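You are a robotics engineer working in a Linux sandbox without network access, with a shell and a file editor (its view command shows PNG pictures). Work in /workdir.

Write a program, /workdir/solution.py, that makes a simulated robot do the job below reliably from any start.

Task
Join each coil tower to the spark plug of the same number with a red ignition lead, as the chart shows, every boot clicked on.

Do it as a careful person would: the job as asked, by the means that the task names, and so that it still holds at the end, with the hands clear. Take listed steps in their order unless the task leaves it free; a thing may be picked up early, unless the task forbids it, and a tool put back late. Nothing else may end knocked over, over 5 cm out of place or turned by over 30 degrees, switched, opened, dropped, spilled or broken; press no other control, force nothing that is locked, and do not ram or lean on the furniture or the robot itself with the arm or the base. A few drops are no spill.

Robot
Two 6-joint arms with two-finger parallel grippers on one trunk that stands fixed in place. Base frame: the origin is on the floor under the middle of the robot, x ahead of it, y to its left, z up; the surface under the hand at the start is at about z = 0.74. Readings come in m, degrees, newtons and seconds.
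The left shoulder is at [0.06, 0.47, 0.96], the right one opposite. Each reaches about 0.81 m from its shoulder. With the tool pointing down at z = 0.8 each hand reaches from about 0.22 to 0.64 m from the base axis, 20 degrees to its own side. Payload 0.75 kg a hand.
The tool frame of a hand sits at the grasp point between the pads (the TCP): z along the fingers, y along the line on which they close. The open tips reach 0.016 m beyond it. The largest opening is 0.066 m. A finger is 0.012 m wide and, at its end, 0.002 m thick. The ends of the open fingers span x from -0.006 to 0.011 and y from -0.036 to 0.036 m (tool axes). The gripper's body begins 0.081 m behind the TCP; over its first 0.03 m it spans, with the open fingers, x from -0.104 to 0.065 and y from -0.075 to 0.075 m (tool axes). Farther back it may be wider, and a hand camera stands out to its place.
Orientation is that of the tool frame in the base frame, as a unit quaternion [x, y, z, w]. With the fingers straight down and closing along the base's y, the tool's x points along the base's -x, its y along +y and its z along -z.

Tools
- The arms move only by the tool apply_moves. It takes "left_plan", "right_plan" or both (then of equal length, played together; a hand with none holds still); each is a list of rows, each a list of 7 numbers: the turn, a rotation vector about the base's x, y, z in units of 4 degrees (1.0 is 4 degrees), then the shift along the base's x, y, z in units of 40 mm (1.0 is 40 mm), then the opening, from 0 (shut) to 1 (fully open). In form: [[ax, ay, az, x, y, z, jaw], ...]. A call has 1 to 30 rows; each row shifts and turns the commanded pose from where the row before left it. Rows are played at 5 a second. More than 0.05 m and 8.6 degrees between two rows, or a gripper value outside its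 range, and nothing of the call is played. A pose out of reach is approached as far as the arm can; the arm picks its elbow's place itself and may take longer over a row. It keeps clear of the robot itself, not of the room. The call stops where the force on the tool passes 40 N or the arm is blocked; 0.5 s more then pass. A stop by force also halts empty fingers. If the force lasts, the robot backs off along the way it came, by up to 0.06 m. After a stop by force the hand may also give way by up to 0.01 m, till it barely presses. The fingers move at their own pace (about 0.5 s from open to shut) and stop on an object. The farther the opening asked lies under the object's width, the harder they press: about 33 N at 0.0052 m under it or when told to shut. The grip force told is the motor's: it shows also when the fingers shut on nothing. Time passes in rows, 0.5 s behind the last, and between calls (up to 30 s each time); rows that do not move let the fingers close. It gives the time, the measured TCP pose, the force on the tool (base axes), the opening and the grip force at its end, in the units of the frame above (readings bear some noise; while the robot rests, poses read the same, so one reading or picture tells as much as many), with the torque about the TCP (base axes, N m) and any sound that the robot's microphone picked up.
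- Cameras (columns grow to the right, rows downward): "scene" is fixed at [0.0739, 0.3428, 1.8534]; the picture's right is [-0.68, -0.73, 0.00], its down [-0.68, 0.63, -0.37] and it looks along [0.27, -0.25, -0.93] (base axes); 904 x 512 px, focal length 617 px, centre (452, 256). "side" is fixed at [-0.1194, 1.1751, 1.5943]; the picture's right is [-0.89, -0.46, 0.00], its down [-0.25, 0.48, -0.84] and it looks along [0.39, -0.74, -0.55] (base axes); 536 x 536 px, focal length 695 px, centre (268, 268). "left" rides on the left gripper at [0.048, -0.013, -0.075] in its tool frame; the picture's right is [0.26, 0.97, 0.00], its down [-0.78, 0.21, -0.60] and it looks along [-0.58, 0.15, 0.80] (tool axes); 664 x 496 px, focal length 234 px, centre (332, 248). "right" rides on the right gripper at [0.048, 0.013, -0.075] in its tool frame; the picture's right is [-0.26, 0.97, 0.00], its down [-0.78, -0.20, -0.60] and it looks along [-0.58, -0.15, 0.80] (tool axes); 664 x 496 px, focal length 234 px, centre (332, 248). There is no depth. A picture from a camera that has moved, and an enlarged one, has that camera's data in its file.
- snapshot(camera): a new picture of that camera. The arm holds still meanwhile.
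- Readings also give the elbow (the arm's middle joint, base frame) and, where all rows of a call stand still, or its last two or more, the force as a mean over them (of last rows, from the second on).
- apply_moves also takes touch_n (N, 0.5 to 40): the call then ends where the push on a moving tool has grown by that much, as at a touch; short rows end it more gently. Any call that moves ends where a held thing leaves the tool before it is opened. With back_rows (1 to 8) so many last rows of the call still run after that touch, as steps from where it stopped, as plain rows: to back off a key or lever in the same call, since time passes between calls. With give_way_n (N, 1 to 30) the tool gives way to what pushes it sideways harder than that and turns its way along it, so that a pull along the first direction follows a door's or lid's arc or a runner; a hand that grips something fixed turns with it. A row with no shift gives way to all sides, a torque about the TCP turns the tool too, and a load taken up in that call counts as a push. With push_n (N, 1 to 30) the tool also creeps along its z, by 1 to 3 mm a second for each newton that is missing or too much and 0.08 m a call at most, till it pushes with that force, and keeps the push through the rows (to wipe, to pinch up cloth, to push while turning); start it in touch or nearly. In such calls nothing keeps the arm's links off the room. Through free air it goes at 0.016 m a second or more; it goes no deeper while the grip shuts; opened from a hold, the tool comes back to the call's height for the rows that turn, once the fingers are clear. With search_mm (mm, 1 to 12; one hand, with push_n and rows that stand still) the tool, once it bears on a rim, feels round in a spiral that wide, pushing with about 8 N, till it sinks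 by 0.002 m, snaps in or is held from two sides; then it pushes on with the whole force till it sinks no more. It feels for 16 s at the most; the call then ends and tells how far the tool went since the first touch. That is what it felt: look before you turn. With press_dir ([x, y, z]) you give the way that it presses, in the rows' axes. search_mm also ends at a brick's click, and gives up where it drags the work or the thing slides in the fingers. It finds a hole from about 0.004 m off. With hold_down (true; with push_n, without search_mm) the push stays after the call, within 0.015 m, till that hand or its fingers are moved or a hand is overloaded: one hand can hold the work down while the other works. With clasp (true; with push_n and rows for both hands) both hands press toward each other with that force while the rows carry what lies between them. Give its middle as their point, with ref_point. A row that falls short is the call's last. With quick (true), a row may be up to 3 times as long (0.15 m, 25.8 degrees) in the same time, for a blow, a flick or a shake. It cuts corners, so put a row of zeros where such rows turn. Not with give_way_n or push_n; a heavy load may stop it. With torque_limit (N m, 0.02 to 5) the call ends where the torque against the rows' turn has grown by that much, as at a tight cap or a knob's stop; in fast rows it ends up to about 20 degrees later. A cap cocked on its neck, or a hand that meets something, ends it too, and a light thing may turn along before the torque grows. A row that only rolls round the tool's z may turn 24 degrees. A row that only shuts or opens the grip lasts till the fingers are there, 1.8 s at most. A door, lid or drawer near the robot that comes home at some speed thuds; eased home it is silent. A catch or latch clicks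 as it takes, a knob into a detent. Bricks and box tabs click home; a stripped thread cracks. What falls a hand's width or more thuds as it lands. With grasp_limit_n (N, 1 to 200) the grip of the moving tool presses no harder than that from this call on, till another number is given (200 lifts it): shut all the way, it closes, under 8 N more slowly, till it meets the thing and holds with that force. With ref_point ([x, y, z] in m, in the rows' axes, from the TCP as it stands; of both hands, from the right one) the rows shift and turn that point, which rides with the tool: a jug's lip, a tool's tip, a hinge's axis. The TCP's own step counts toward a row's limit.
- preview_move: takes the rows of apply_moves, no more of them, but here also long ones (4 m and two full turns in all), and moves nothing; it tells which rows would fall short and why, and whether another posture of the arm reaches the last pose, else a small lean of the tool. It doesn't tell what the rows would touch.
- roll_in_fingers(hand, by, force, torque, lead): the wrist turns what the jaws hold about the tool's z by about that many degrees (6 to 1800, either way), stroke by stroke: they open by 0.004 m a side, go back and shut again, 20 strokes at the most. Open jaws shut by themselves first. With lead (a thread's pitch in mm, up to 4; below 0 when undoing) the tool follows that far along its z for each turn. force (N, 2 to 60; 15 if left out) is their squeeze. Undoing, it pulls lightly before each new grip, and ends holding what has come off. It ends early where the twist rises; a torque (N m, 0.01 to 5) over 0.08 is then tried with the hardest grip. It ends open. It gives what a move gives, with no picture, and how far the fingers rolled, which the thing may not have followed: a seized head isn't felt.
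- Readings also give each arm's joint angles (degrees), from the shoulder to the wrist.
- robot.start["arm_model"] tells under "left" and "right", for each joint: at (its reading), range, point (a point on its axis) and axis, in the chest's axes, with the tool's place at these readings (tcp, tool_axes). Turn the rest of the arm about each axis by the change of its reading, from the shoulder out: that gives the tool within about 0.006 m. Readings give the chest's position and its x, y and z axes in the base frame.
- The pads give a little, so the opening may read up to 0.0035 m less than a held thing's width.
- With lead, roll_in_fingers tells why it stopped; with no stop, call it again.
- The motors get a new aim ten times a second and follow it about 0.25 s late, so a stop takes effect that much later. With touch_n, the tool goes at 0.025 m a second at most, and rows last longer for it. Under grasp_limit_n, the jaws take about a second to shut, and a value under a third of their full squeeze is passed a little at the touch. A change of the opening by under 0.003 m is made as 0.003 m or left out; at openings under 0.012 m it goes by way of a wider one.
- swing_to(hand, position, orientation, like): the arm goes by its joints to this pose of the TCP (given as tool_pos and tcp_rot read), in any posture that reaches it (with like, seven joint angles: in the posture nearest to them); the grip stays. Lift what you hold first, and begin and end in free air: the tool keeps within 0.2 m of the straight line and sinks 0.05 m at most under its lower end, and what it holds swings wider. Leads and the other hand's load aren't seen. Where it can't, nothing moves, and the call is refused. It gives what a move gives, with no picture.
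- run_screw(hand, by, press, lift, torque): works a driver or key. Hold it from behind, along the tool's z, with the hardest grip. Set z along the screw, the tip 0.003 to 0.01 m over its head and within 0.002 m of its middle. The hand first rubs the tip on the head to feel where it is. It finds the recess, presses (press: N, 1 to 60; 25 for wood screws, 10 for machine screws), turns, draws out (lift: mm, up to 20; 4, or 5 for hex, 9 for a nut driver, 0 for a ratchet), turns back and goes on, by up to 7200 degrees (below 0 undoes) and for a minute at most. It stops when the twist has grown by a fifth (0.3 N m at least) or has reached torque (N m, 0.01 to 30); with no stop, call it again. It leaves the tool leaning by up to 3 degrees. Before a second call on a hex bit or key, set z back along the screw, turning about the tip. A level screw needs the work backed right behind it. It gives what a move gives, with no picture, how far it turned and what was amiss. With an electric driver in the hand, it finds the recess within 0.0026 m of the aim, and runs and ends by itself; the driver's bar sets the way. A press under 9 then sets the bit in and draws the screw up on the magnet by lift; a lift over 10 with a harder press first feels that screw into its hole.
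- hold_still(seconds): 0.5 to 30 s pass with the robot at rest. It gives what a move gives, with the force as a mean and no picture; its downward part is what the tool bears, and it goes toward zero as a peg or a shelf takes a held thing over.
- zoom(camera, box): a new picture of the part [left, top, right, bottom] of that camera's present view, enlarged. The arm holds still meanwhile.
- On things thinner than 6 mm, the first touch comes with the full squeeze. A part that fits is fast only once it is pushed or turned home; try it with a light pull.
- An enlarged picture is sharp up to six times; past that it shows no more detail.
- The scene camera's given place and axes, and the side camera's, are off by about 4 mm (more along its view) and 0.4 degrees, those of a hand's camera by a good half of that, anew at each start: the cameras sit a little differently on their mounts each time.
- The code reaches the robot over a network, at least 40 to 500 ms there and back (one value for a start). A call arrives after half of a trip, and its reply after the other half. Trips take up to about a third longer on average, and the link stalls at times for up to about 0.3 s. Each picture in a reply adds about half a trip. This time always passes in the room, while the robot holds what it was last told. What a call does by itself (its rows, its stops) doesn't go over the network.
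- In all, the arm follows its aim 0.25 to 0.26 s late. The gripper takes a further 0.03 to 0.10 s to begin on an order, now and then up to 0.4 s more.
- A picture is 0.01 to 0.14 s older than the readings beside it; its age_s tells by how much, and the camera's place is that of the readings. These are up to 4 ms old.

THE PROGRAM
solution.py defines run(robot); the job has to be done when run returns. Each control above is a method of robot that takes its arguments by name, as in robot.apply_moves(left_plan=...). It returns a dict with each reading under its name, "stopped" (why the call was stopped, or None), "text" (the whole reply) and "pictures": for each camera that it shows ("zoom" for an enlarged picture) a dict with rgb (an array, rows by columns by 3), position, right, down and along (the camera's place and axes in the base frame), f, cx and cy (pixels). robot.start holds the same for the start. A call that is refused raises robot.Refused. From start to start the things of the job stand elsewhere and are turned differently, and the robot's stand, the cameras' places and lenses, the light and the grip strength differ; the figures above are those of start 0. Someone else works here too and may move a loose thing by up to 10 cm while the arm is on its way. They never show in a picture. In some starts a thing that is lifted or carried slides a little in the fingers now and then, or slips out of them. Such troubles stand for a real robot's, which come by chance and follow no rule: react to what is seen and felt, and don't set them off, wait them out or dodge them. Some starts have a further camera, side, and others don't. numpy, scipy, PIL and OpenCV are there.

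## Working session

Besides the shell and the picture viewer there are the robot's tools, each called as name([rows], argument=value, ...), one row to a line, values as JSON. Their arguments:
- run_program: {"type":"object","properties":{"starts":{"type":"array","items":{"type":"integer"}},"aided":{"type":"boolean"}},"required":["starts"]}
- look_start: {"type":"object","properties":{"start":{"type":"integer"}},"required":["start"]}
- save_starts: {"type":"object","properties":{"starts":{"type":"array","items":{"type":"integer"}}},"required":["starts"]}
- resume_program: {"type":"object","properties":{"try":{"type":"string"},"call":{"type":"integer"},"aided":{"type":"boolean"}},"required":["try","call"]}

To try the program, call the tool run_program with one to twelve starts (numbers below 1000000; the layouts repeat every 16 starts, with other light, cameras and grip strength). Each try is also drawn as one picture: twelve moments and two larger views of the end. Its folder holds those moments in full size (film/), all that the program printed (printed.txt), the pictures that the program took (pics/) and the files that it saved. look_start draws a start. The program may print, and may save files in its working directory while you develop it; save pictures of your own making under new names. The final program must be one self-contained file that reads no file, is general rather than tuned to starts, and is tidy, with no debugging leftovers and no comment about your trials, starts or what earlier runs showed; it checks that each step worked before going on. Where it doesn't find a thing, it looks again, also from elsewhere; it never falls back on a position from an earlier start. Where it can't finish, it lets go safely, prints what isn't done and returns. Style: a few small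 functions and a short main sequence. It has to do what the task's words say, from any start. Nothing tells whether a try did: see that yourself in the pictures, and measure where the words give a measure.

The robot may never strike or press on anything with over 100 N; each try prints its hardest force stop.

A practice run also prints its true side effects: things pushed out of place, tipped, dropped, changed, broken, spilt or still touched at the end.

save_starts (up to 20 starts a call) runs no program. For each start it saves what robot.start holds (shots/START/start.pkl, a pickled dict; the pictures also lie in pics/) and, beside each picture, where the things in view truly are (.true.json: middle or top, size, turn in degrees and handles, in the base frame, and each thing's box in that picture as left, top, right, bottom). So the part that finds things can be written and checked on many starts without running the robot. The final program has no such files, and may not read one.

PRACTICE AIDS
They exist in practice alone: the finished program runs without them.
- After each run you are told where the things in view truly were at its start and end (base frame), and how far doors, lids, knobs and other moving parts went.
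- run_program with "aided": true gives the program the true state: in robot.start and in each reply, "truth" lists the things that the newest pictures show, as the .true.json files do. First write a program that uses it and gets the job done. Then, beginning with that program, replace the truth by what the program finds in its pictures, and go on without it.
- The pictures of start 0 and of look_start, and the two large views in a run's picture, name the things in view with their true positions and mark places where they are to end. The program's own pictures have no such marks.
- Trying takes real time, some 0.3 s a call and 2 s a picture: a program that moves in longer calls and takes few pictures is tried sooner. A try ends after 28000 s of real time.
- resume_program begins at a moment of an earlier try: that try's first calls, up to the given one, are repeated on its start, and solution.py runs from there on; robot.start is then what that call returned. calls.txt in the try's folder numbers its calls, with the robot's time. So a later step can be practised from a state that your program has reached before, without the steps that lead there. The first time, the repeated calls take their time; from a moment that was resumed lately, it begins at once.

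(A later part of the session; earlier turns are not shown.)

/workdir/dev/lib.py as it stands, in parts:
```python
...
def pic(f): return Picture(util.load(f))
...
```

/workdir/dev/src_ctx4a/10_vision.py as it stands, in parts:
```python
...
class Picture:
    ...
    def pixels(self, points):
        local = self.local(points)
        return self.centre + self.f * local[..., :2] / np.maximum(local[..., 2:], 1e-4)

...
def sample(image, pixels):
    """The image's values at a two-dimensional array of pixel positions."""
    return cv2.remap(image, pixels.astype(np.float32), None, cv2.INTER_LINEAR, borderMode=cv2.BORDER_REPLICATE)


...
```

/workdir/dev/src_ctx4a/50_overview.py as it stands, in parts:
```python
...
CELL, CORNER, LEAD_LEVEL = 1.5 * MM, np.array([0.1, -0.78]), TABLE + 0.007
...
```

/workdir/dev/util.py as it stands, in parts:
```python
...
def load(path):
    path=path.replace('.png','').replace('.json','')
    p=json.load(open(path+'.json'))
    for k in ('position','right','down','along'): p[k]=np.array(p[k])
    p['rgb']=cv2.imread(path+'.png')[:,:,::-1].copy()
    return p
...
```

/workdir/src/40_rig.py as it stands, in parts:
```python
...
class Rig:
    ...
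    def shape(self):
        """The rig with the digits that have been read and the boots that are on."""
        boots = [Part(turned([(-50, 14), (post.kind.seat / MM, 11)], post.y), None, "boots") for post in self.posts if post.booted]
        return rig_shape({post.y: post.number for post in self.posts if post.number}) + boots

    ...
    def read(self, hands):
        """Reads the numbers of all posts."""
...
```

```bash
cd /workdir && cat src/70_steps* src/90_main*
```

```text
# ---------------------------------------------------------------- handling a boot

CARRY_HEIGHT, CLEAR_DEPTH, THREADED = 0.835, -0.1, 0.0065
WIDE, LOOSE, LEAD_GRIP = 0.036, 0.032, 0.0003


def find_boot(hand, boot):
    """A lying boot's exact pose, seen from the hand over it."""
    shape = boot_shape(boot.kind)
    picture, hidden = hand.look(place(boot.pose, [-boot.kind.length / 2, 0, 0]), 2.2)
    ray = unit(boot.pose[:3, 3] - picture.pose[:3, 3])
    poses = np.concatenate([pose_grid(frame(ray * depth) @ boot.pose, 0.022 * np.eye(3)[:2], 2 * MM, range(-12, 13, 4))
                            for depth in (-0.012, 0, 0.012)])
    pose, score = search(shape, poses, picture, hidden, picture.f / 100, 120)
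    fit = refine(shape, pose, [(picture, hidden)], [0.01] * 4 + [5, 6], None, (12, 8, 5, 3))
    note("fit", "lying", shape, boot.pose, score, fit, picture, hidden)  # DEV
    if fit.share < 0.55:
        raise Trouble("the boot is not where it was seen")
    return fit.pose


def find_held(hand, kind, held):
    """A held boot's exact pose in the tool's frame."""
    shape, guess, pad = boot_shape(kind, hand.opening), hand.pose @ held, place(hand.pose, PAD)
    picture, hidden = hand.look(place(guess, [-kind.length / 2, 0, 0]), 2.5)
    tilted = [frame(pad, turn(guess[:3, 1] * np.radians(angle))) @ frame(-pad) @ guess for angle in range(-15, 16, 3)]
    poses = np.concatenate([pose_grid(pose, [guess[:3, 0] * 0.012, guess[:3, 2] * 0.005], MM) for pose in tilted])
    pose, score = search(shape, poses, picture, hidden, picture.f / 130, 150)
    fit = refine(shape, pose, [(picture, hidden)], [4 * MM, MM, 3 * MM, 0.01, 4, 1.5])
    note("fit", "held", shape, guess, score, fit, picture, hidden)  # DEV
    if fit.share < 0.5:
        raise Trouble("the boot does not lie right in the fingers")
    return inv(hand.pose) @ fit.pose


def pick(rig, grasp):
    hand, boot, tool = grasp.hand, grasp.boot, grasp.tool
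    hand.bias, hand.jaw = rig.bias_near(hand, tool), WIDE / FULL_OPENING
    hand.come_over(hover_pose(tool))
    hand.move(hover_pose(tool), 0.02)
    if not grasp.back:
        tool = find_boot(hand, boot) @ inv(boot.pose) @ tool
    hand.touch_down(tool)
    note("pose", "down", hand, tool)  # DEV
    hand.grip(0)
    hand.rise(CARRY_HEIGHT)
    note("pose", "lifted", hand, tool)  # DEV
    thinnest, thickest = (LEAD_GRIP, 0.009) if grasp.back else (0.008, 2 * boot.kind.radius + 0.002)
    if not thinnest < hand.opening < thickest:
        raise Trouble("the grasp failed")


def draw_back(hand, rig):
    """Brings the hand straight back from among the posts or from beside the rig."""
    depth = place(inv(rig.pose), hand.pose[:3, 3])[0]
    if depth > CLEAR_DEPTH + 0.02:
        hand.move(frame(rig.pose[:3, 0] * (CLEAR_DEPTH - depth)) @ hand.pose, 0.015)


def carry(hand, rig, goal):
    draw_back(hand, rig)
    hand.move(raised(goal, CARRY_HEIGHT - goal[2, 3]), 0.02)


def release(hand):
    hand.grip(LOOSE)
    hand.move(hand.pose @ frame([0, 0, -0.045]), 0.01)


def lay_down(hand, rig, tool):
    carry(hand, rig, tool)
    hand.touch_down(tool)
    release(hand)


def aim(rig, post, held):
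    """Brings a boot close before its post and corrects the hand's bias from the view past it."""
    hand = post.hand
    hand.move(frame([0, -0.008 * hand.side, 0]) @ post.tool_for(held, -0.025), 0.008)
    picture, hidden = hand.look(place(post.pose, [0, 0, 0.005]), 2.5)
    hidden |= cover(boot_shape(post.kind), hand.pose @ held, picture, 6)
    fit = refine(rig.shape(), rig.pose, [(picture, hidden)], [3 * MM] * 3 + [0.3] * 3)
    note("aim", rig, post, fit, picture, hidden)  # DEV
    if fit.share > 0.35:
        hand.align(fit.pose, rig.pose)


def push_home(post, held):
    """Presses a boot along its post ever harder, till it has clicked, has missed the post or slides in the fingers."""
    hand, axis = post.hand, post.pose[:3, 0]
    hand.snapped, depths = False, [post.depth(hand.pose @ held)] * 2
    with suppress(Trouble):
        for force in range(2, 46, 2):
            last = hand.snapped
            hand.exert((force - 2 * last) * axis, (depths[-1] - depths[-2]) * axis)
            note("push", force, hand, post, held)  # DEV
            depths.append(post.depth(hand.pose @ held))
            if last or (force >= 10 and depths[-1] < THREADED) or depths[-1] > post.kind.seat + 0.01:
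                break
    post.booted = hand.snapped or post.depth(hand.pose @ held) > THREADED
    with suppress(Trouble):
        hand.exert(0 * axis)
    note("push", 0, hand, post, held)  # DEV
    post.clicked = hand.snapped


def seat(rig, post, held):
    hand = post.hand
    carry(hand, rig, post.tool_for(held, -0.075))
    for _ in range(3):
        hand.bias = post.bias
        hand.move(post.tool_for(held, -0.075), 0.01)
        held = find_held(hand, post.kind, held)
        aim(rig, post, held)
        for depth in (-0.012, -0.006, 0, 0.005):
            hand.move(post.tool_for(held, depth), 0.004)
        push_home(post, held)
        if post.booted:
            return release(hand)
    raise Trouble(f"the boot does not go onto {post}")


def press_on(post):
    """Takes a boot that has stuck on its post by the tail, where it cannot slide, and presses it home."""
    hand, held = post.hand, ahead(usual_hold(post.kind), post.kind.length - post.kind.hold + 0.003)
    tool = post.tool_for(held, post.kind.seat - 0.007)
    hand.bias, hand.jaw = post.bias, LOOSE / FULL_OPENING
    hand.come_over(tool @ frame([0, 0, -0.045]))
    for height in (0.045, 0.02, 0.008, 0.001):
        hand.move(tool @ frame([0, 0, -height]), 0.01)
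    hand.grip(0)
    push_home(post, held)
    release(hand)


def set_down(hand, rig):
    """After a mishap: brings what the hand still holds down to the table, clear of the rig."""
    hand.rise(TABLE + POST_HEIGHT)
    draw_back(hand, rig)
    hand.touch_down(raised(hand.pose, TABLE + 0.022 - hand.pose[2, 3]))


def withdraw(hand, rig):
    """Leaves a hand empty and parked, whatever it was doing."""
    if hand.jaw == 0 and hand.opening > LEAD_GRIP:
        with suppress(Trouble):
            set_down(hand, rig)
    for _ in range(3):
        with suppress(Trouble):
            if hand.jaw == 0:
                release(hand)
            return hand.park()


# ---------------------------------------------------------------- the job

STRAY_COST, PATIENCE = 20, 12


def quarters(robot, camera):
    lens = Picture(robot.start["pictures"][camera])
    return [(enlarged(robot, camera, lens, lens.size * middle, 2), False) for middle in product((0.25, 0.75), repeat=2)]


def peek(hand, rig):
    """A hand's view of the table round its end of the rig."""
    spot = place(rig.pose, [0.06, 0.24 * hand.side, -POST_HEIGHT])
    tool = tool_pose(spot + [-0.1, 0, 0.2], 0, 15)
    hand.bias, hand.jaw = rig.bias_near(hand, tool), 1.0
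    hand.come_over(tool)
    view = hand.look(spot, 1.5)
    hand.park()
    return view


def survey(robot, hands, rig):
    """A map of the table. Where boots are missing, the hands fill in what the rig hides, and other cameras look."""
    wanted, maps = sum(not post.booted for post in rig.posts), []
    for camera in fixed_cameras(robot):
        views = quarters(robot, camera)
        maps.append(Overview(views, rig))
        if len(maps[-1].boots) < wanted and camera == "scene":
            maps.append(Overview(views + [peek(hand, rig) for hand in hands], rig))
        if len(maps[-1].boots) >= wanted:
            break
    return max(maps, key=lambda view: min(wanted, len(view.boots)))


def partner(rig, view, post):
    """The loose boot on the lead that hangs from a post, and whether that is beyond doubt."""
    count = sum(not other.booted for other in rig.posts if other.kind is post.kind)
    own, other = ([boot for boot in view.boots if (boot.kind is post.kind) == same] for same in (True, False))
    if not other:
        raise Trouble("the lead's other end is not to be seen")
    ends = [Boot(post.kind, ahead(post.pose, post.kind.seat))] + own
    costs = np.array([view.links(end, other) for end in ends])
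    rest = np.minimum(costs[1:], STRAY_COST) - STRAY_COST
    stray = STRAY_COST * (3 if len(other) > count else 1)
    totals = []
    for index, cost in enumerate([*costs[0], stray]):
        others = rest[:, np.arange(len(other)) != index]
        totals.append(cost + others[linear_sum_assignment(others)].sum())
    note("partner", view, ends, other, costs, totals)  # DEV
    best = int(np.argmin(totals[:-1]))
    return other[best], np.delete(totals, best).min() > totals[best] + 4


def move_boot(robot, hands, rig, pair, chance):
    """Seats a boot on one of a pair of posts, or lays it where that can be done next.
    It is the loose end of a lead that is begun, else the boot that lies most in the way."""
    anchor = next((post for post in pair.values() if post.booted), None)
    view = survey(robot, hands, rig)
    note("view", view, robot)  # DEV
    boots = sorted(view.boots, key=lambda boot: abs(boot.pose[1, 3] + 0.04 * boot.kind.side) + 0.05 * chance())
    for boot, sure in [partner(rig, view, anchor)] if anchor else [(boot, True) for boot in boots]:
        post = pair[boot.kind.name]
        grasp = choose_grasp(hands, rig, view, boot, post.hand if sure else None, chance)
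        if grasp and grasp.seats:
            pick(rig, grasp)
            return seat(rig, post, grasp.held)
        if grasp:
            spot = choose_place(rig, view, grasp, post.hand, anchor, chance)
            pick(rig, grasp)
            return lay_down(grasp.hand, rig, spot)
    raise Trouble("no boot is to be had")


def open_pair(rig):
    """The tower and plug to be joined next: a pair that is begun, else the one hardest to reach."""
    pairs = [{post.kind.name: post for post in rig.posts if post.number == number} for number in DIGITS]
    return max((pair for pair in pairs if not all(post.booted for post in pair.values())), key=lambda pair: max(
        post.booted + norm(post.pose[:3, 3] - post.hand.shoulder) for post in pair.values()))


def advance(robot, hands, rig, chance):
    """Does the next step of the job."""
    stuck = [post for post in rig.posts if post.booted and not post.clicked]
    if not rig.posts:
        rig.find(robot, hands)
    elif not rig.posts[0].number:
        rig.read(hands)
    elif stuck:
        press_on(stuck[0])
    else:
        move_boot(robot, hands, rig, open_pair(rig), chance)


def run(robot):
    hands, rig = [Hand(robot, name) for name in ("left", "right")], Rig()
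    random, scores = np.random.default_rng(0), []
    while True:
        for hand in hands:
            withdraw(hand, rig)
        rig.check(robot)
        scores.append(sum(1 + bool(post.number) + post.booted + post.clicked for post in rig.posts))
        missing = [str(post) for post in rig.posts if not post.clicked] if rig.posts else ["any post"]
        idle = len(scores) - 1 - int(np.argmax(scores))
        if not missing or idle == PATIENCE:
            break
        try:
            advance(robot, hands, rig, lambda: random.normal(0, 0.15 * max(0, idle - 1)))
        except Trouble as trouble:
            print(trouble)
    print("Not done: no boot is clicked onto " + ", ".join(missing) if missing else "All four leads are clicked on.")
```

View /workdir/start0/pics/000_scene.png

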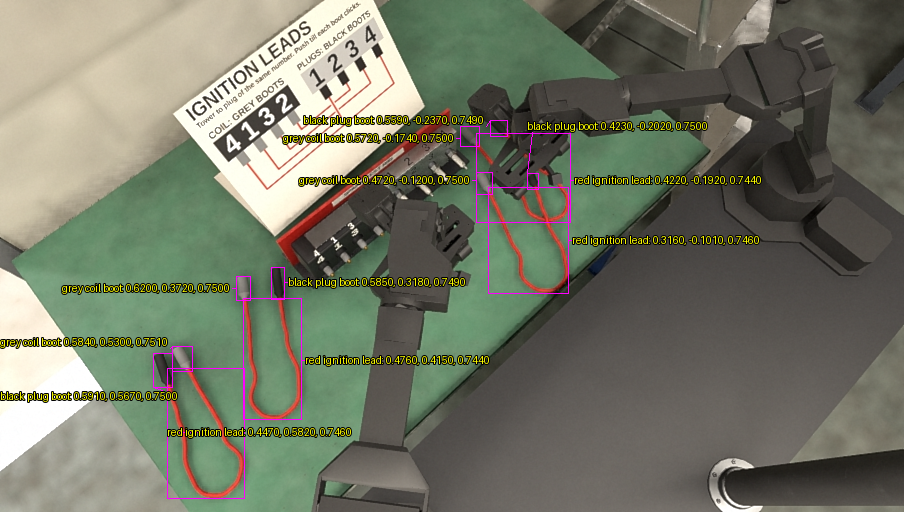

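```bash
cd /workdir && ls; ls dev runs runs/026* | head -120; cat dev/logger.py dev/full.py dev/lib.py dev/mon.py; nproc; free -g
```

```text
__pycache__
dev
mk.sh
pics
runs
shots
solution.py
src
start0
dev:
a2.py
arm.py
ba1.py
ba2.py
ba3.py
ba4.py
ba5.py
ba6.py
ba7.py
ba8.py
base.py
calls.py
cams.pkl
e1.py
e10.py
e11.py
e12.py
e13.py
e14.py
e2.py
e3.py
e4.py
e5.py
e6.py
e7.py
e8.py
e9.py
fin.pkl
full.py
k1.py
k2.py
k3.py
lib.py
logger.py
mdl.py
mon.py
rig.pkl
rigp.pkl
rigs.pkl
src_ctx4a
t1.py
t2.py
t3.py
t4.py
t5.py
t6.py
t7.py
t8.py
util.py

runs:
002_start0
003_start0
004_start0
005_start0
006_start0
007_start0
008_start2
009_start0
010_start0
011_start0
012_start16
012_start17
012_start18
012_start19
013_start20
013_start21
013_start22
013_start25
013_start26
014_start21
015_start21
016_start21
017_start16
017_start21
018_start16
018_start21
019_start21
020_start16
021_start21
022_start16
023_start16
024_start21
025_start16
026_start32
026_start36
026_start38
026_start41

runs/026_start32:
calls.txt
d001_sight.jpg
d002_sight.jpg
d003_sight.jpg
d004_sight.jpg
d005_sight.jpg
d006_sight.jpg
d007_sight.jpg
d008_sight.jpg
d009_view.jpg
d010_lying.jpg
d011_view.jpg
d012_lying.jpg
d013_held.jpg
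d014_aim.jpg
d015_view.jpg
d016_partner.jpg
d017_lying.jpg
d018_held.jpg
d019_aim.jpg
d020_view.jpg
d021_lying.jpg
d022_view.jpg
d023_lying.jpg
d024_held.jpg
d025_aim.jpg
d026_view.jpg
d027_partner.jpg
d028_lying.jpg


import pickle, time
np.set_printoptions(precision=4, suppress=True, linewidth=200)
class Logged:
    def __init__(s, robot):
        s.r, s.start, s.Refused, s.log = robot, robot.start, robot.Refused, []
    def __getattr__(s, name):
        def call(**kw):
            r = getattr(s.r, name)(**kw)
            s.log.append((name, kw, {k: v for k, v in r.items() if k != 'pictures'}))
            if r.get('stopped'): print('STOP', len(s.log), r['stopped'])
            return r
        return call
    def save(s): pickle.dump((s.log, {k: v for k, v in s.start.items() if k != 'pictures'}), open('log.pkl', 'wb'))
def ypr(T):
    e = Rotation.from_matrix(T[:3, :3]).as_euler('ZXY', degrees=True); return np.round([e[0], -e[2], e[1]], 1)
def show(h, tag=''):
    print(tag, len(h.robot.log), h.name, 't', h.reply['time_s'], h.pose[:3, 3], ypr(h.pose @ DOWN), 'F', h.reading('force'), 'w', h.opening, h.reading('joint angles'))
def dump(im, name): cv2.imwrite(name, im)
def draw(parts,T,pic,hid=None,im=None,gamma=.7):
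    if im is None: im=np.ascontiguousarray((255*(pic.rgb/255)**gamma).astype(np.uint8)[:,:,::-1])
    e=outline(parts,T,pic,hid)
    if len(e.points):
        t,w=match(e,T,pic,pic.blurred(.8),3);J,m=misfit(T,pic,e,t)
        for q,a,b in zip(pic.pixels(place(T,e.points[:,:3])),w,m): cv2.circle(im,tuple(np.round(q).astype(int)),1,(0,255,255) if a>.3 and abs(b)<1.2 else (255,0,255),-1)
    return im
def run(robot):
    robot = Logged(robot)
    try: experiment(robot)
    finally: robot.save()
N = [0]
def rel(A, B):
    D = inv(A) @ B; return f'{np.round(D[:3, 3] * 1000, 1)} {ypr(D)}'
def dbg(im, tag):
    N[0] += 1; cv2.imwrite(f'd{N[0]:03d}_{tag}.jpg', im); return N[0]
def note(what, *a):
    if what == 'sight':
        y, fit, scores, pic, hid, rig, h = a; P = frame([0, y * MM, 0])
        print('sight', dbg(draw(rig.shape(), fit.pose, pic, hid), 'sight'), y, round(fit.share, 2), rel(rig.pose @ P, fit.pose @ P), np.round(list(scores.values()), 2), np.round(h.bias[:3] * 1000, 1), np.round(np.degrees(h.bias[3:]), 1), ypr(h.pose @ DOWN))
    else: note2(what, *a)
def paint(o):
    L = o.layers; grid = np.mgrid[:520, :1040].transpose(1, 2, 0) * CELL + CORNER; im = np.zeros((520, 1040, 3), np.uint8)
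    for p, h in o.views[::-1]:
        px = p.pixels(np.dstack([grid, np.full(grid.shape[:2], LEAD_LEVEL)])); m = p.holds(px, -1); im[m] = sample(p.rgb, px)[m][:, ::-1]
    c = lambda p: tuple(int(v) for v in np.round((np.asarray(p)[:2] - CORNER) / CELL)[::-1])
    for b in o.boots: cv2.arrowedLine(im, c(place(b.pose, [-b.kind.length, 0, 0])), c(b.pose[:3, 3]), (255, 255, 0) if b.kind is GREY else (0, 255, 255), 1)
    return im, c
def crop(im): return np.ascontiguousarray(im[::-1, ::-1][130:500, 120:-120])
S = {'boots': []}
def note2(what, *a):
    if what == 'boot': S['boots'].append(f'{a[0].name[0]}{a[2].max():.2f}')
    if what == 'view':
        view, robot = a; im, c = paint(view)
        print('\nVIEW', dbg(crop(im), 'view'), 'call', len(robot.log), 't', robot.log[-1][2].get('time_s'), ' '.join(S['boots']), 'views', len(view.views), 'chk', *S.get('chk', [])); S['boots'] = []; S['chk'] = []
    if what == 'partner':
        view, ends, other, costs, totals = a; im, c = paint(view)
        for i, e in enumerate(ends):
            j = np.argmin(totals[:-1]) if i == 0 else costs[i].argmin()
            cv2.polylines(im, [np.array([c(q) for q in view.dev[id(e), j]])], False, (255, 255, 255) if i == 0 else (255, 0, 0), 1)
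            if i == 0: n = (len(view.dev[id(e), j]) - 1) * STEP
        print('partner', dbg(crop(im), 'partner'), np.round(costs[0], 1), 'totals', np.round(np.array(totals) - min(totals), 1), 'len', round(n, 3))
    if what == 'check' and (a[0].booted or a[1] > .2): S.setdefault('chk', []).append(f"{'+' if a[0].booted else '-'}{a[1]:.2f}")
    if what == 'grasp':
        cost, g = a; print('grasp', g.hand.name, g.boot.kind.name, 'cost', round(cost, 2), 'seats', g.seats, 'back', round(g.back, 3), np.round(g.boot.pose[:2, 3], 3), ypr(g.tool @ DOWN), 'stretch', round(g.hand.stretch(g.tool), 3))
    if what == 'fit':
        tag, shape, guess, score, fit, pic, hid = a
        print(tag, dbg(draw(shape, fit.pose, pic, hid), tag), round(score, 2), round(fit.share, 2), rel(guess, fit.pose))
    if what == 'pose':
        tag, h, goal = a; print(tag, len(h.robot.log), rel(goal @ DOWN, h.pose @ DOWN) if tag == 'down' else '', 'z', round(h.pose[2, 3], 4), 'w', h.opening, h.reading('force'))
    if what == 'aim':
        rig, post, fit, pic, hid = a; P = frame([0, post.y * MM, 0])
        print('aim', dbg(draw(rig.shape(), fit.pose, pic, hid), 'aim'), post, round(fit.share, 2), rel(rig.pose @ P, fit.pose @ P))
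    if what == 'push':
        f, h, post, held = a; B = inv(post.pose) @ h.pose @ held
        print('  push', len(h.robot.log), f, np.round(B[:3, 3] * 1000, 1), ypr(B), h.reading('force'), h.opening, h.reply.get('heard') or '')
def experiment(robot): real_run(robot)
def experiment(robot):
    import sys, io
    out, sys.stdout = sys.stdout, io.StringIO()
    try: real_run(robot)
    finally:
        text, sys.stdout = sys.stdout.getvalue(), out
        open('trace.txt', 'w').write(text)
        keep = [l[:60] for l in text.split('\n') if l and not l.lstrip().startswith(('sight', 'VIEW', 'grasp ', 'lying', 'down', 'lifted', 'held', 'aim', 'push', 'partner'))]
        print('views', text.count('VIEW'), 'snaps', text.count(' snap'), '|', ' | '.join(keep[-12:]))
        import re
        print('snap at', *[m for m in re.findall(r'push \d+ (\d+) .* snap', text)], '| held by tail', text.count('PRESS_ON'))
_press_on = press_on
def press_on(post): print('PRESS_ON', post); _press_on(post)
import sys,glob,pickle,json,time; sys.path.insert(0,'/workdir/dev')
exec(''.join(open(f).read() for f in sorted(glob.glob('/workdir/src/*.py'))))
import util
np.set_printoptions(precision=3,suppress=True,linewidth=200)
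def bgr(pic,gamma=.7): return np.ascontiguousarray((255*(pic.rgb/255)**gamma).astype(np.uint8)[:,:,::-1])
def draw(parts,T,pic,hid=None,im=None,gamma=.7):
    if im is None: im=bgr(pic,gamma)
    e=outline(parts,T,pic,hid)
    if len(e.points):
        t,w=match(e,T,pic,pic.blurred(.8),3);J,m=misfit(T,pic,e,t)
        for q,a,b in zip(pic.pixels(place(T,e.points[:,:3])),w,m): cv2.circle(im,tuple(np.round(q).astype(int)),1,(0,255,255) if a>.3 and abs(b)<1.2 else (255,0,255),-1)
    return im
def pic(f): return Picture(util.load(f))
def ypr(T):
    e=Rotation.from_matrix(T[:3,:3]).as_euler('ZXY',degrees=True); return np.array([e[0],-e[2],e[1]])
import sys,glob; sys.path.insert(0,'/workdir/dev'); import util
run=glob.glob(f'/workdir/runs/{sys.argv[1]}*')[0]; pat=sys.argv[2].split(','); cols=int(sys.argv[3]); w=int(sys.argv[4])
fs=sorted({f for p in pat for f in glob.glob(f'{run}/d*{p}*.jpg')})
if len(sys.argv)>5: fs=fs[int(sys.argv[5]):int(sys.argv[6])]
util.montage(fs,'/workdir/pics/m.png',cols,w)
2
               total        used        free      shared  buff/cache   available
Mem:               3           0           3           0           0           3
Swap:              0           0           0
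```

```bash
cd /workdir && python3 dev/mon.py 026_start36 view 3 560 && cp pics/m.png pics/m36.png; python3 dev/mon.py 026_start41 view 3 560 0 15 && cp pics/m.png pics/m41.png; grep -v "^  push\|^sight\|^aim\|^lying\|^held\|^down\|^lifted" runs/026_start36/trace.txt | cut -c1-170; cat dev/t8.py; ls shots/0 shots/0/pics
```

```text
VIEW 9 call 38 t 51.7 t1.00 p1.00 p1.00 p0.99 t0.99 p0.98 t0.95 t1.00 t1.00 p1.00 p1.00 p0.99 t0.99 p0.98 t0.95 views 6 chk
grasp right tower cost 3.13 seats False back 0.198 [ 0.624 -0.231] [-27.5  22.    0. ] stretch 0.453

VIEW 10 call 60 t None t1.00 p1.00 p1.00 t0.98 t0.95 t0.87 p0.86 t0.40 views 4 chk
grasp right tower cost 1.0 seats False back 0 [ 0.531 -0.29 ] [67.5 22.   0. ] stretch 0.445

VIEW 12 call 83 t None t1.00 p1.00 t1.00 p1.00 p1.00 t0.98 t0.95 p0.91 views 4 chk
grasp left tower cost 0.21 seats True back 0 [ 0.405 -0.022] [ 22.5  30.  -10. ] stretch 0.556

VIEW 16 call 125 t None t1.00 t1.00 p1.00 p1.00 p1.00 p0.97 t0.95 views 4 chk +1.00
partner 17 [  3.8  87.9 106.5  33.1] totals [  0.  102.2 120.7  47.6  56.2] len 0.498
grasp right plug cost 0.0 seats True back 0 [ 0.35  -0.277] [-82.5  22.    0. ] stretch 0.409

VIEW 21 call 165 t None t1.00 t1.00 p1.00 p1.00 p0.96 t0.95 views 4 chk +1.00 +1.00
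grasp right tower cost 1.0 seats False back 0 [ 0.454 -0.203] [15. 22.  0.] stretch 0.388

VIEW 23 call 187 t None t1.00 t1.00 p1.00 p1.00 p0.99 t0.95 views 4 chk +1.00 +1.00
grasp left tower cost 0.0 seats True back 0 [0.397 0.034] [15. 22.  0.] stretch 0.522

VIEW 27 call 227 t None t1.00 p1.00 p1.00 p0.96 t0.95 t0.39 views 4 chk +1.00 +1.00 +1.00
partner 28 [58.3 76.   3.7] totals [72.4 90.2  0.  56.3] len 0.51
grasp right plug cost 0.0 seats True back 0 [ 0.321 -0.211] [-67.5  22.    0. ] stretch 0.422

VIEW 32 call 268 t None t1.00 p1.00 p1.00 t0.95 views 4 chk +1.00 +1.00 +1.00 +1.00
grasp left plug cost 1.12 seats False back 0 [0.555 0.315] [ 15.  22. -10.] stretch 0.41

VIEW 34 call 291 t None t1.00 t1.00 p1.00 p1.00 views 4 chk +1.00 +1.00 +1.00 +1.00
grasp right plug cost 0.0 seats True back 0 [ 0.392 -0.136] [-22.5  22.    0. ] stretch 0.441

VIEW 38 call 332 t None t1.00 p1.00 t1.00 views 4 chk +1.00 +1.00 +1.00 +1.00 +1.00
partner 39 [78.   6.3] totals [89.7  0.  53.7] len 0.504
grasp left tower cost 0.0 seats True back 0 [0.324 0.16 ] [45. 22.  0.] stretch 0.426

VIEW 43 call 373 t None t1.00 p1.00 views 4 chk +1.00 +1.00 +1.00 +1.00 +1.00 +1.00
grasp left plug cost 1.0 seats False back 0 [0.631 0.39 ] [-0. 22.  0.] stretch 0.469

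VIEW 45 call 396 t None t1.00 p1.00 views 4 chk +1.00 +1.00 +1.00 +1.00 +1.00 +1.00
grasp left tower cost 0.0 seats True back 0 [0.303 0.121] [45. 22.  0.] stretch 0.453

VIEW 49 call 436 t None p1.00 t0.42 views 4 chk +1.00 +1.00 +1.00 +1.00 +1.00 +1.00 +1.00
partner 50 [7.] totals [ 0. 53.] len 0.504
grasp right plug cost 0.0 seats True back 0 [ 0.321 -0.148] [-52.5  22.    0. ] stretch 0.453
All four leads are clicked on.
exec(open('/workdir/dev/lib.py').read())
def note(w,*a):
    if w=='boot': print('   ',a[0].name,a[1],a[2])
def mkrig(pose):
    r=Rig.__new__(Rig); r.pose=pose; r.posts=[Post(k,y,pose) for k in KINDS for y in k.posts]; return r
def paint(o):
    L=o.layers; im=np.dstack([L[...,2]*.5+.3*L[...,2]*L[...,3],L[...,0]*.4+L[...,2]*.5+.3*L[...,2]*L[...,3],L[...,1]+L[...,2]*.5+.3*L[...,2]*L[...,3]])
    im=np.ascontiguousarray((im.clip(0,1)*255).astype(np.uint8))
    c=lambda p: tuple(np.round((np.asarray(p)[:2]-CORNER)/CELL)[::-1].astype(int))
    for b in o.boots: cv2.arrowedLine(im,c(place(b.pose,[-b.kind.length,0,0])),c(b.pose[:3,3]),(255,255,0) if b.kind is GREY else (0,255,255),1)
    return im,c
if __name__=='__main__':
  ims=[]
  for run in sorted(glob.glob('runs/012_start1[678]')+glob.glob('runs/013_*')):
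    r=pickle.load(open(run+'/rig.pkl','rb')); rig=mkrig(r[0] if isinstance(r,tuple) else r)
    ps=[pic(f) for f in sorted(glob.glob(run+'/pics/*_zoom.json'))[:4]]
    print(run); t=time.time(); o=Overview([(p,False) for p in ps],rig); t1=time.time()
    G=[b for b in o.boots if b.kind is GREY]; B=[b for b in o.boots if b.kind is BLACK]
    C=np.array([o.links(g,B) for g in G]); print(C.round(1), round(t1-t,1), round(time.time()-t1,1))
    im,c=paint(o)
    for g,row in zip(G,C):
        p=o.dev[id(g),row.argmin()]; print(round((len(p)-1)*STEP,3),end=' '); cv2.polylines(im,[np.array([c(q) for q in p])],False,(255,255,255),1)
    print(); ims.append(im[::-1,::-1][100:,60:-60])
  util.montage(ims,'pics/m.png',2)
shots/0:
pics
start.pkl

shots/0/pics:
000_left.json
000_left.png
000_left.true.json
000_right.json
000_right.png
000_right.true.json
000_scene.json
000_scene.png
000_scene.true.json
000_side.json
000_side.png
000_side.true.json
```

View /workdir/pics/m36.png

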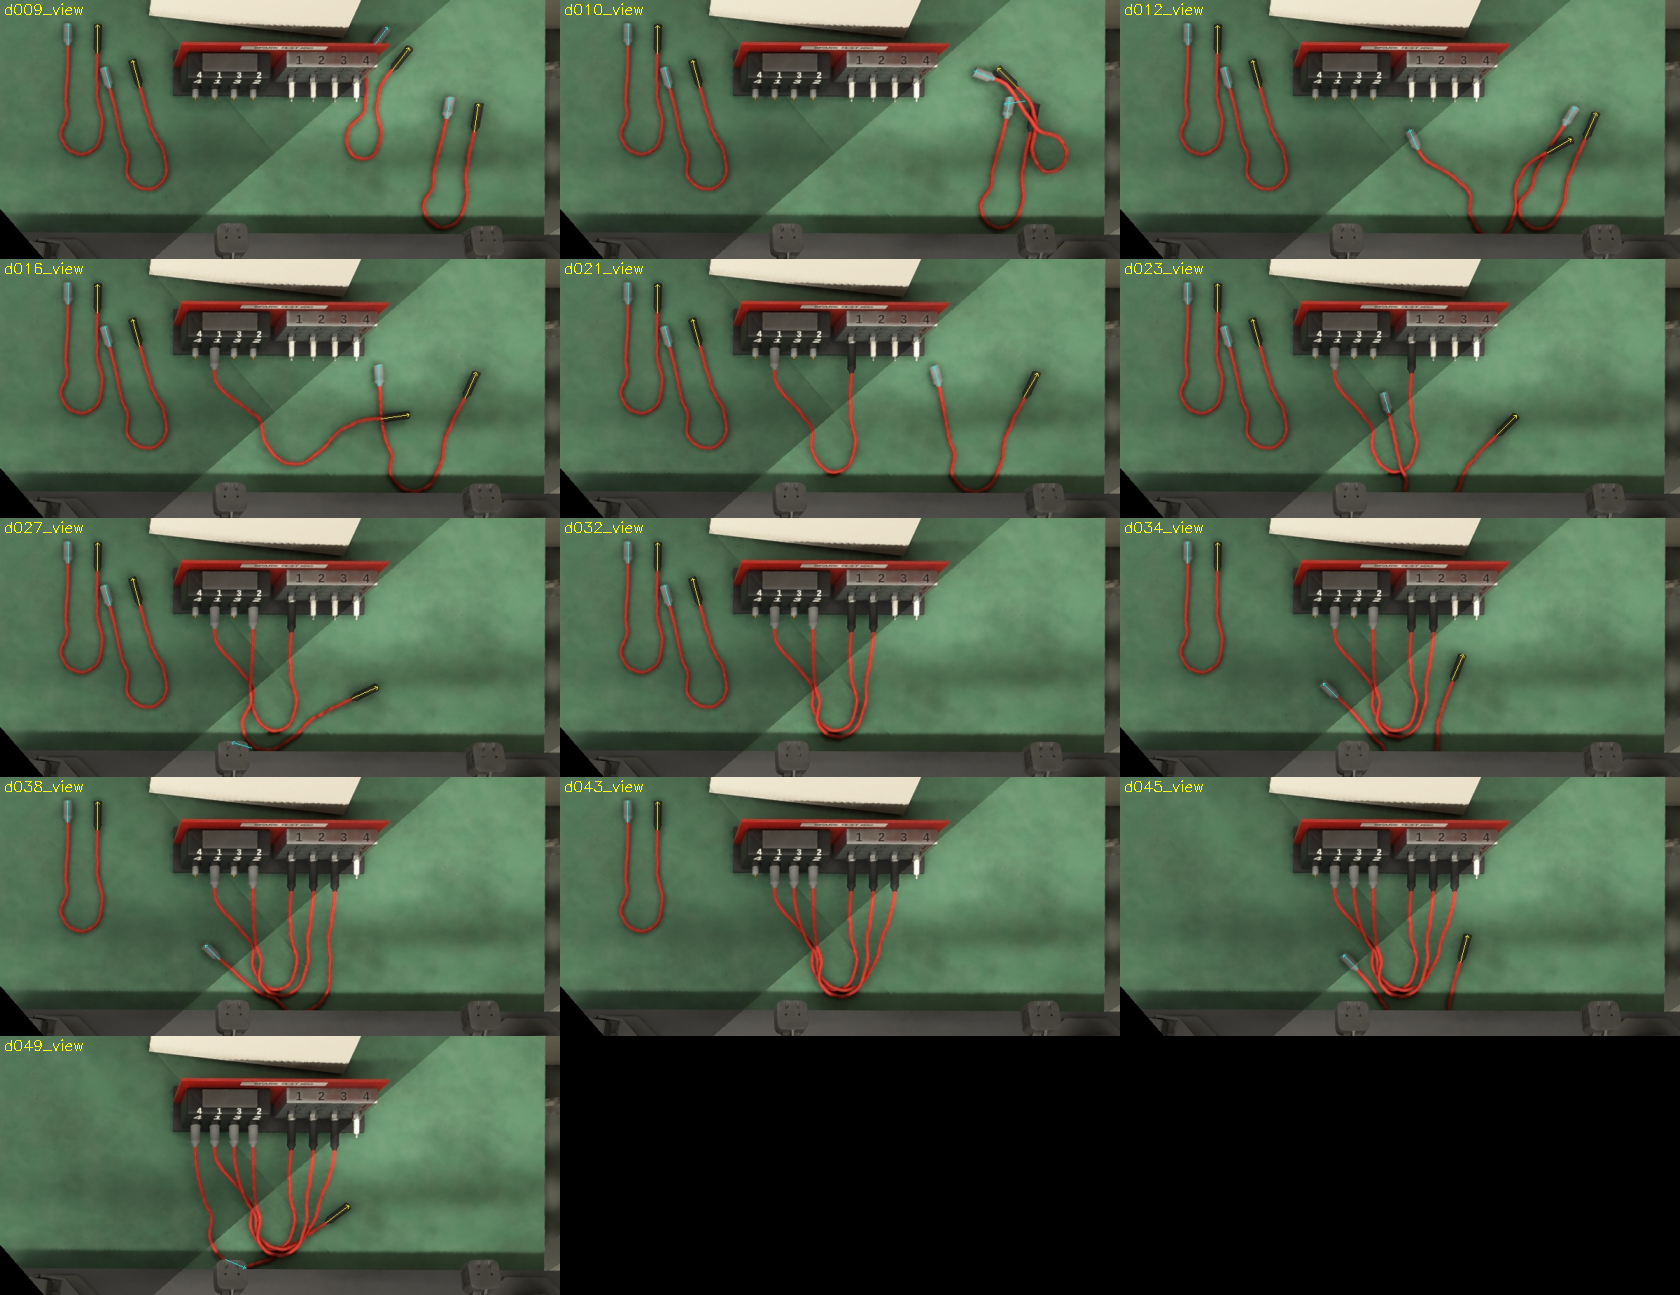

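```bash
cd /workdir && cat > /tmp/a.py <<'E'
import json,pickle,numpy as np,glob
rigs=pickle.load(open('dev/rigs.pkl','rb'))
for s in range(16):
    seen={}
    for f in glob.glob(f'shots/{s}/pics/*.true.json'):
        d=json.load(open(f))
        d=d if isinstance(d,list) else d.get('things',d)
        for t in d:
            p=t.get('middle') or t.get('top')
            seen[(t['name'],tuple(np.round(p,3)))]=t
    r=rigs[s]
    out=sorted([(k[1][1],k[0][0],k[1][0]) for k in seen if 'boot' in k[0]],reverse=True)
    print(s,np.round(r[:2,3],3),' '.join(f'{n}({x:.2f},{y:+.2f})' for y,n,x in out), 'side' if glob.glob(f'shots/{s}/pics/*side*') else '')
E
python3 /tmp/a.py; head -c 900 shots/0/pics/000_scene.true.json
```

```text
{"time_s": 0.0, "things": [{"name": "red ignition lead", "centre": [0.447, 0.582, 0.746], "corners": [[0.564, 0.575, 0.748], [0.36, 0.627, 0.743], [0.351, 0.575, 0.743], [0.564, 0.533, 0.749]], "top_z": 0.749, "box": [167, 368, 244, 498]}, {"name": "grey coil boot", "centre": [0.584, 0.53, 0.751], "size": [0.019, 0.019, 0.044], "yaw": 82.0, "tilt": 96, "foot_top_z": [0.739, 0.763], "box": [172, 346, 192, 371]}, {"name": "black plug boot", "centre": [0.591, 0.567, 0.75], "size": [0.018, 0.018, 0.06], "yaw": 73.0, "tilt": 95, "foot_top_z": [0.739, 0.761], "box": [153, 353, 172, 387]}, {"name": "red ignition lead", "centre": [0.476, 0.415, 0.744], "corners": [[0.603, 0.381, 0.749], [0.411, 0.485, 0.743], [0.382, 0.434, 0.743], [0.56, 0.331, 0.749]], "top_z": 0.749, "box": [243, 298, 301, 419]}, {"name": "grey coil boot", "centre": [0.62, 0.372, 0.75], "size": [0.019, 0.019, 0.044], "yaw": -Traceback (most recent call last):
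  File "/tmp/a.py", line 10, in <module>
    seen[(t['name'],tuple(np.round(p,3)))]=t
                          ~~~~~~~~^^^^^
    return _wrapfunc(a, 'round', decimals=decimals, out=out)
    return _wrapit(obj, method, *args, **kwds)
    result = getattr(arr, method)(*args, **kwds)
TypeError: unsupported operand type(s) for *: 'NoneType' and 'float'
```

```bash
cd /workdir && cat > /tmp/b.py <<'E'
exec(open('/workdir/dev/lib.py').read())
ims=[]
for s in range(16):
    p=pic(f'shots/{s}/pics/000_scene.json')
    grid=np.mgrid[:400,:900].transpose(1,2,0)*CELL+[0.15,-0.675]
    px=p.pixels(np.dstack([grid,np.full(grid.shape[:2],LEAD_LEVEL)]))
    im=(255*(sample(p.rgb,px)/255)**.8).astype(np.uint8)[::-1,::-1,::-1].copy()
    cv2.putText(im,str(s),(5,30),0,1,(0,255,255),2)
    ims.append(cv2.resize(im,(540,240),interpolation=cv2.INTER_AREA))
ims+= [np.zeros_like(ims[0])]*2
cv2.imwrite('pics/m.png',np.vstack([np.hstack(ims[i:i+3]) for i in range(0,18,3)]))
E
python3 /tmp/b.py
```

```text
(no output)
```

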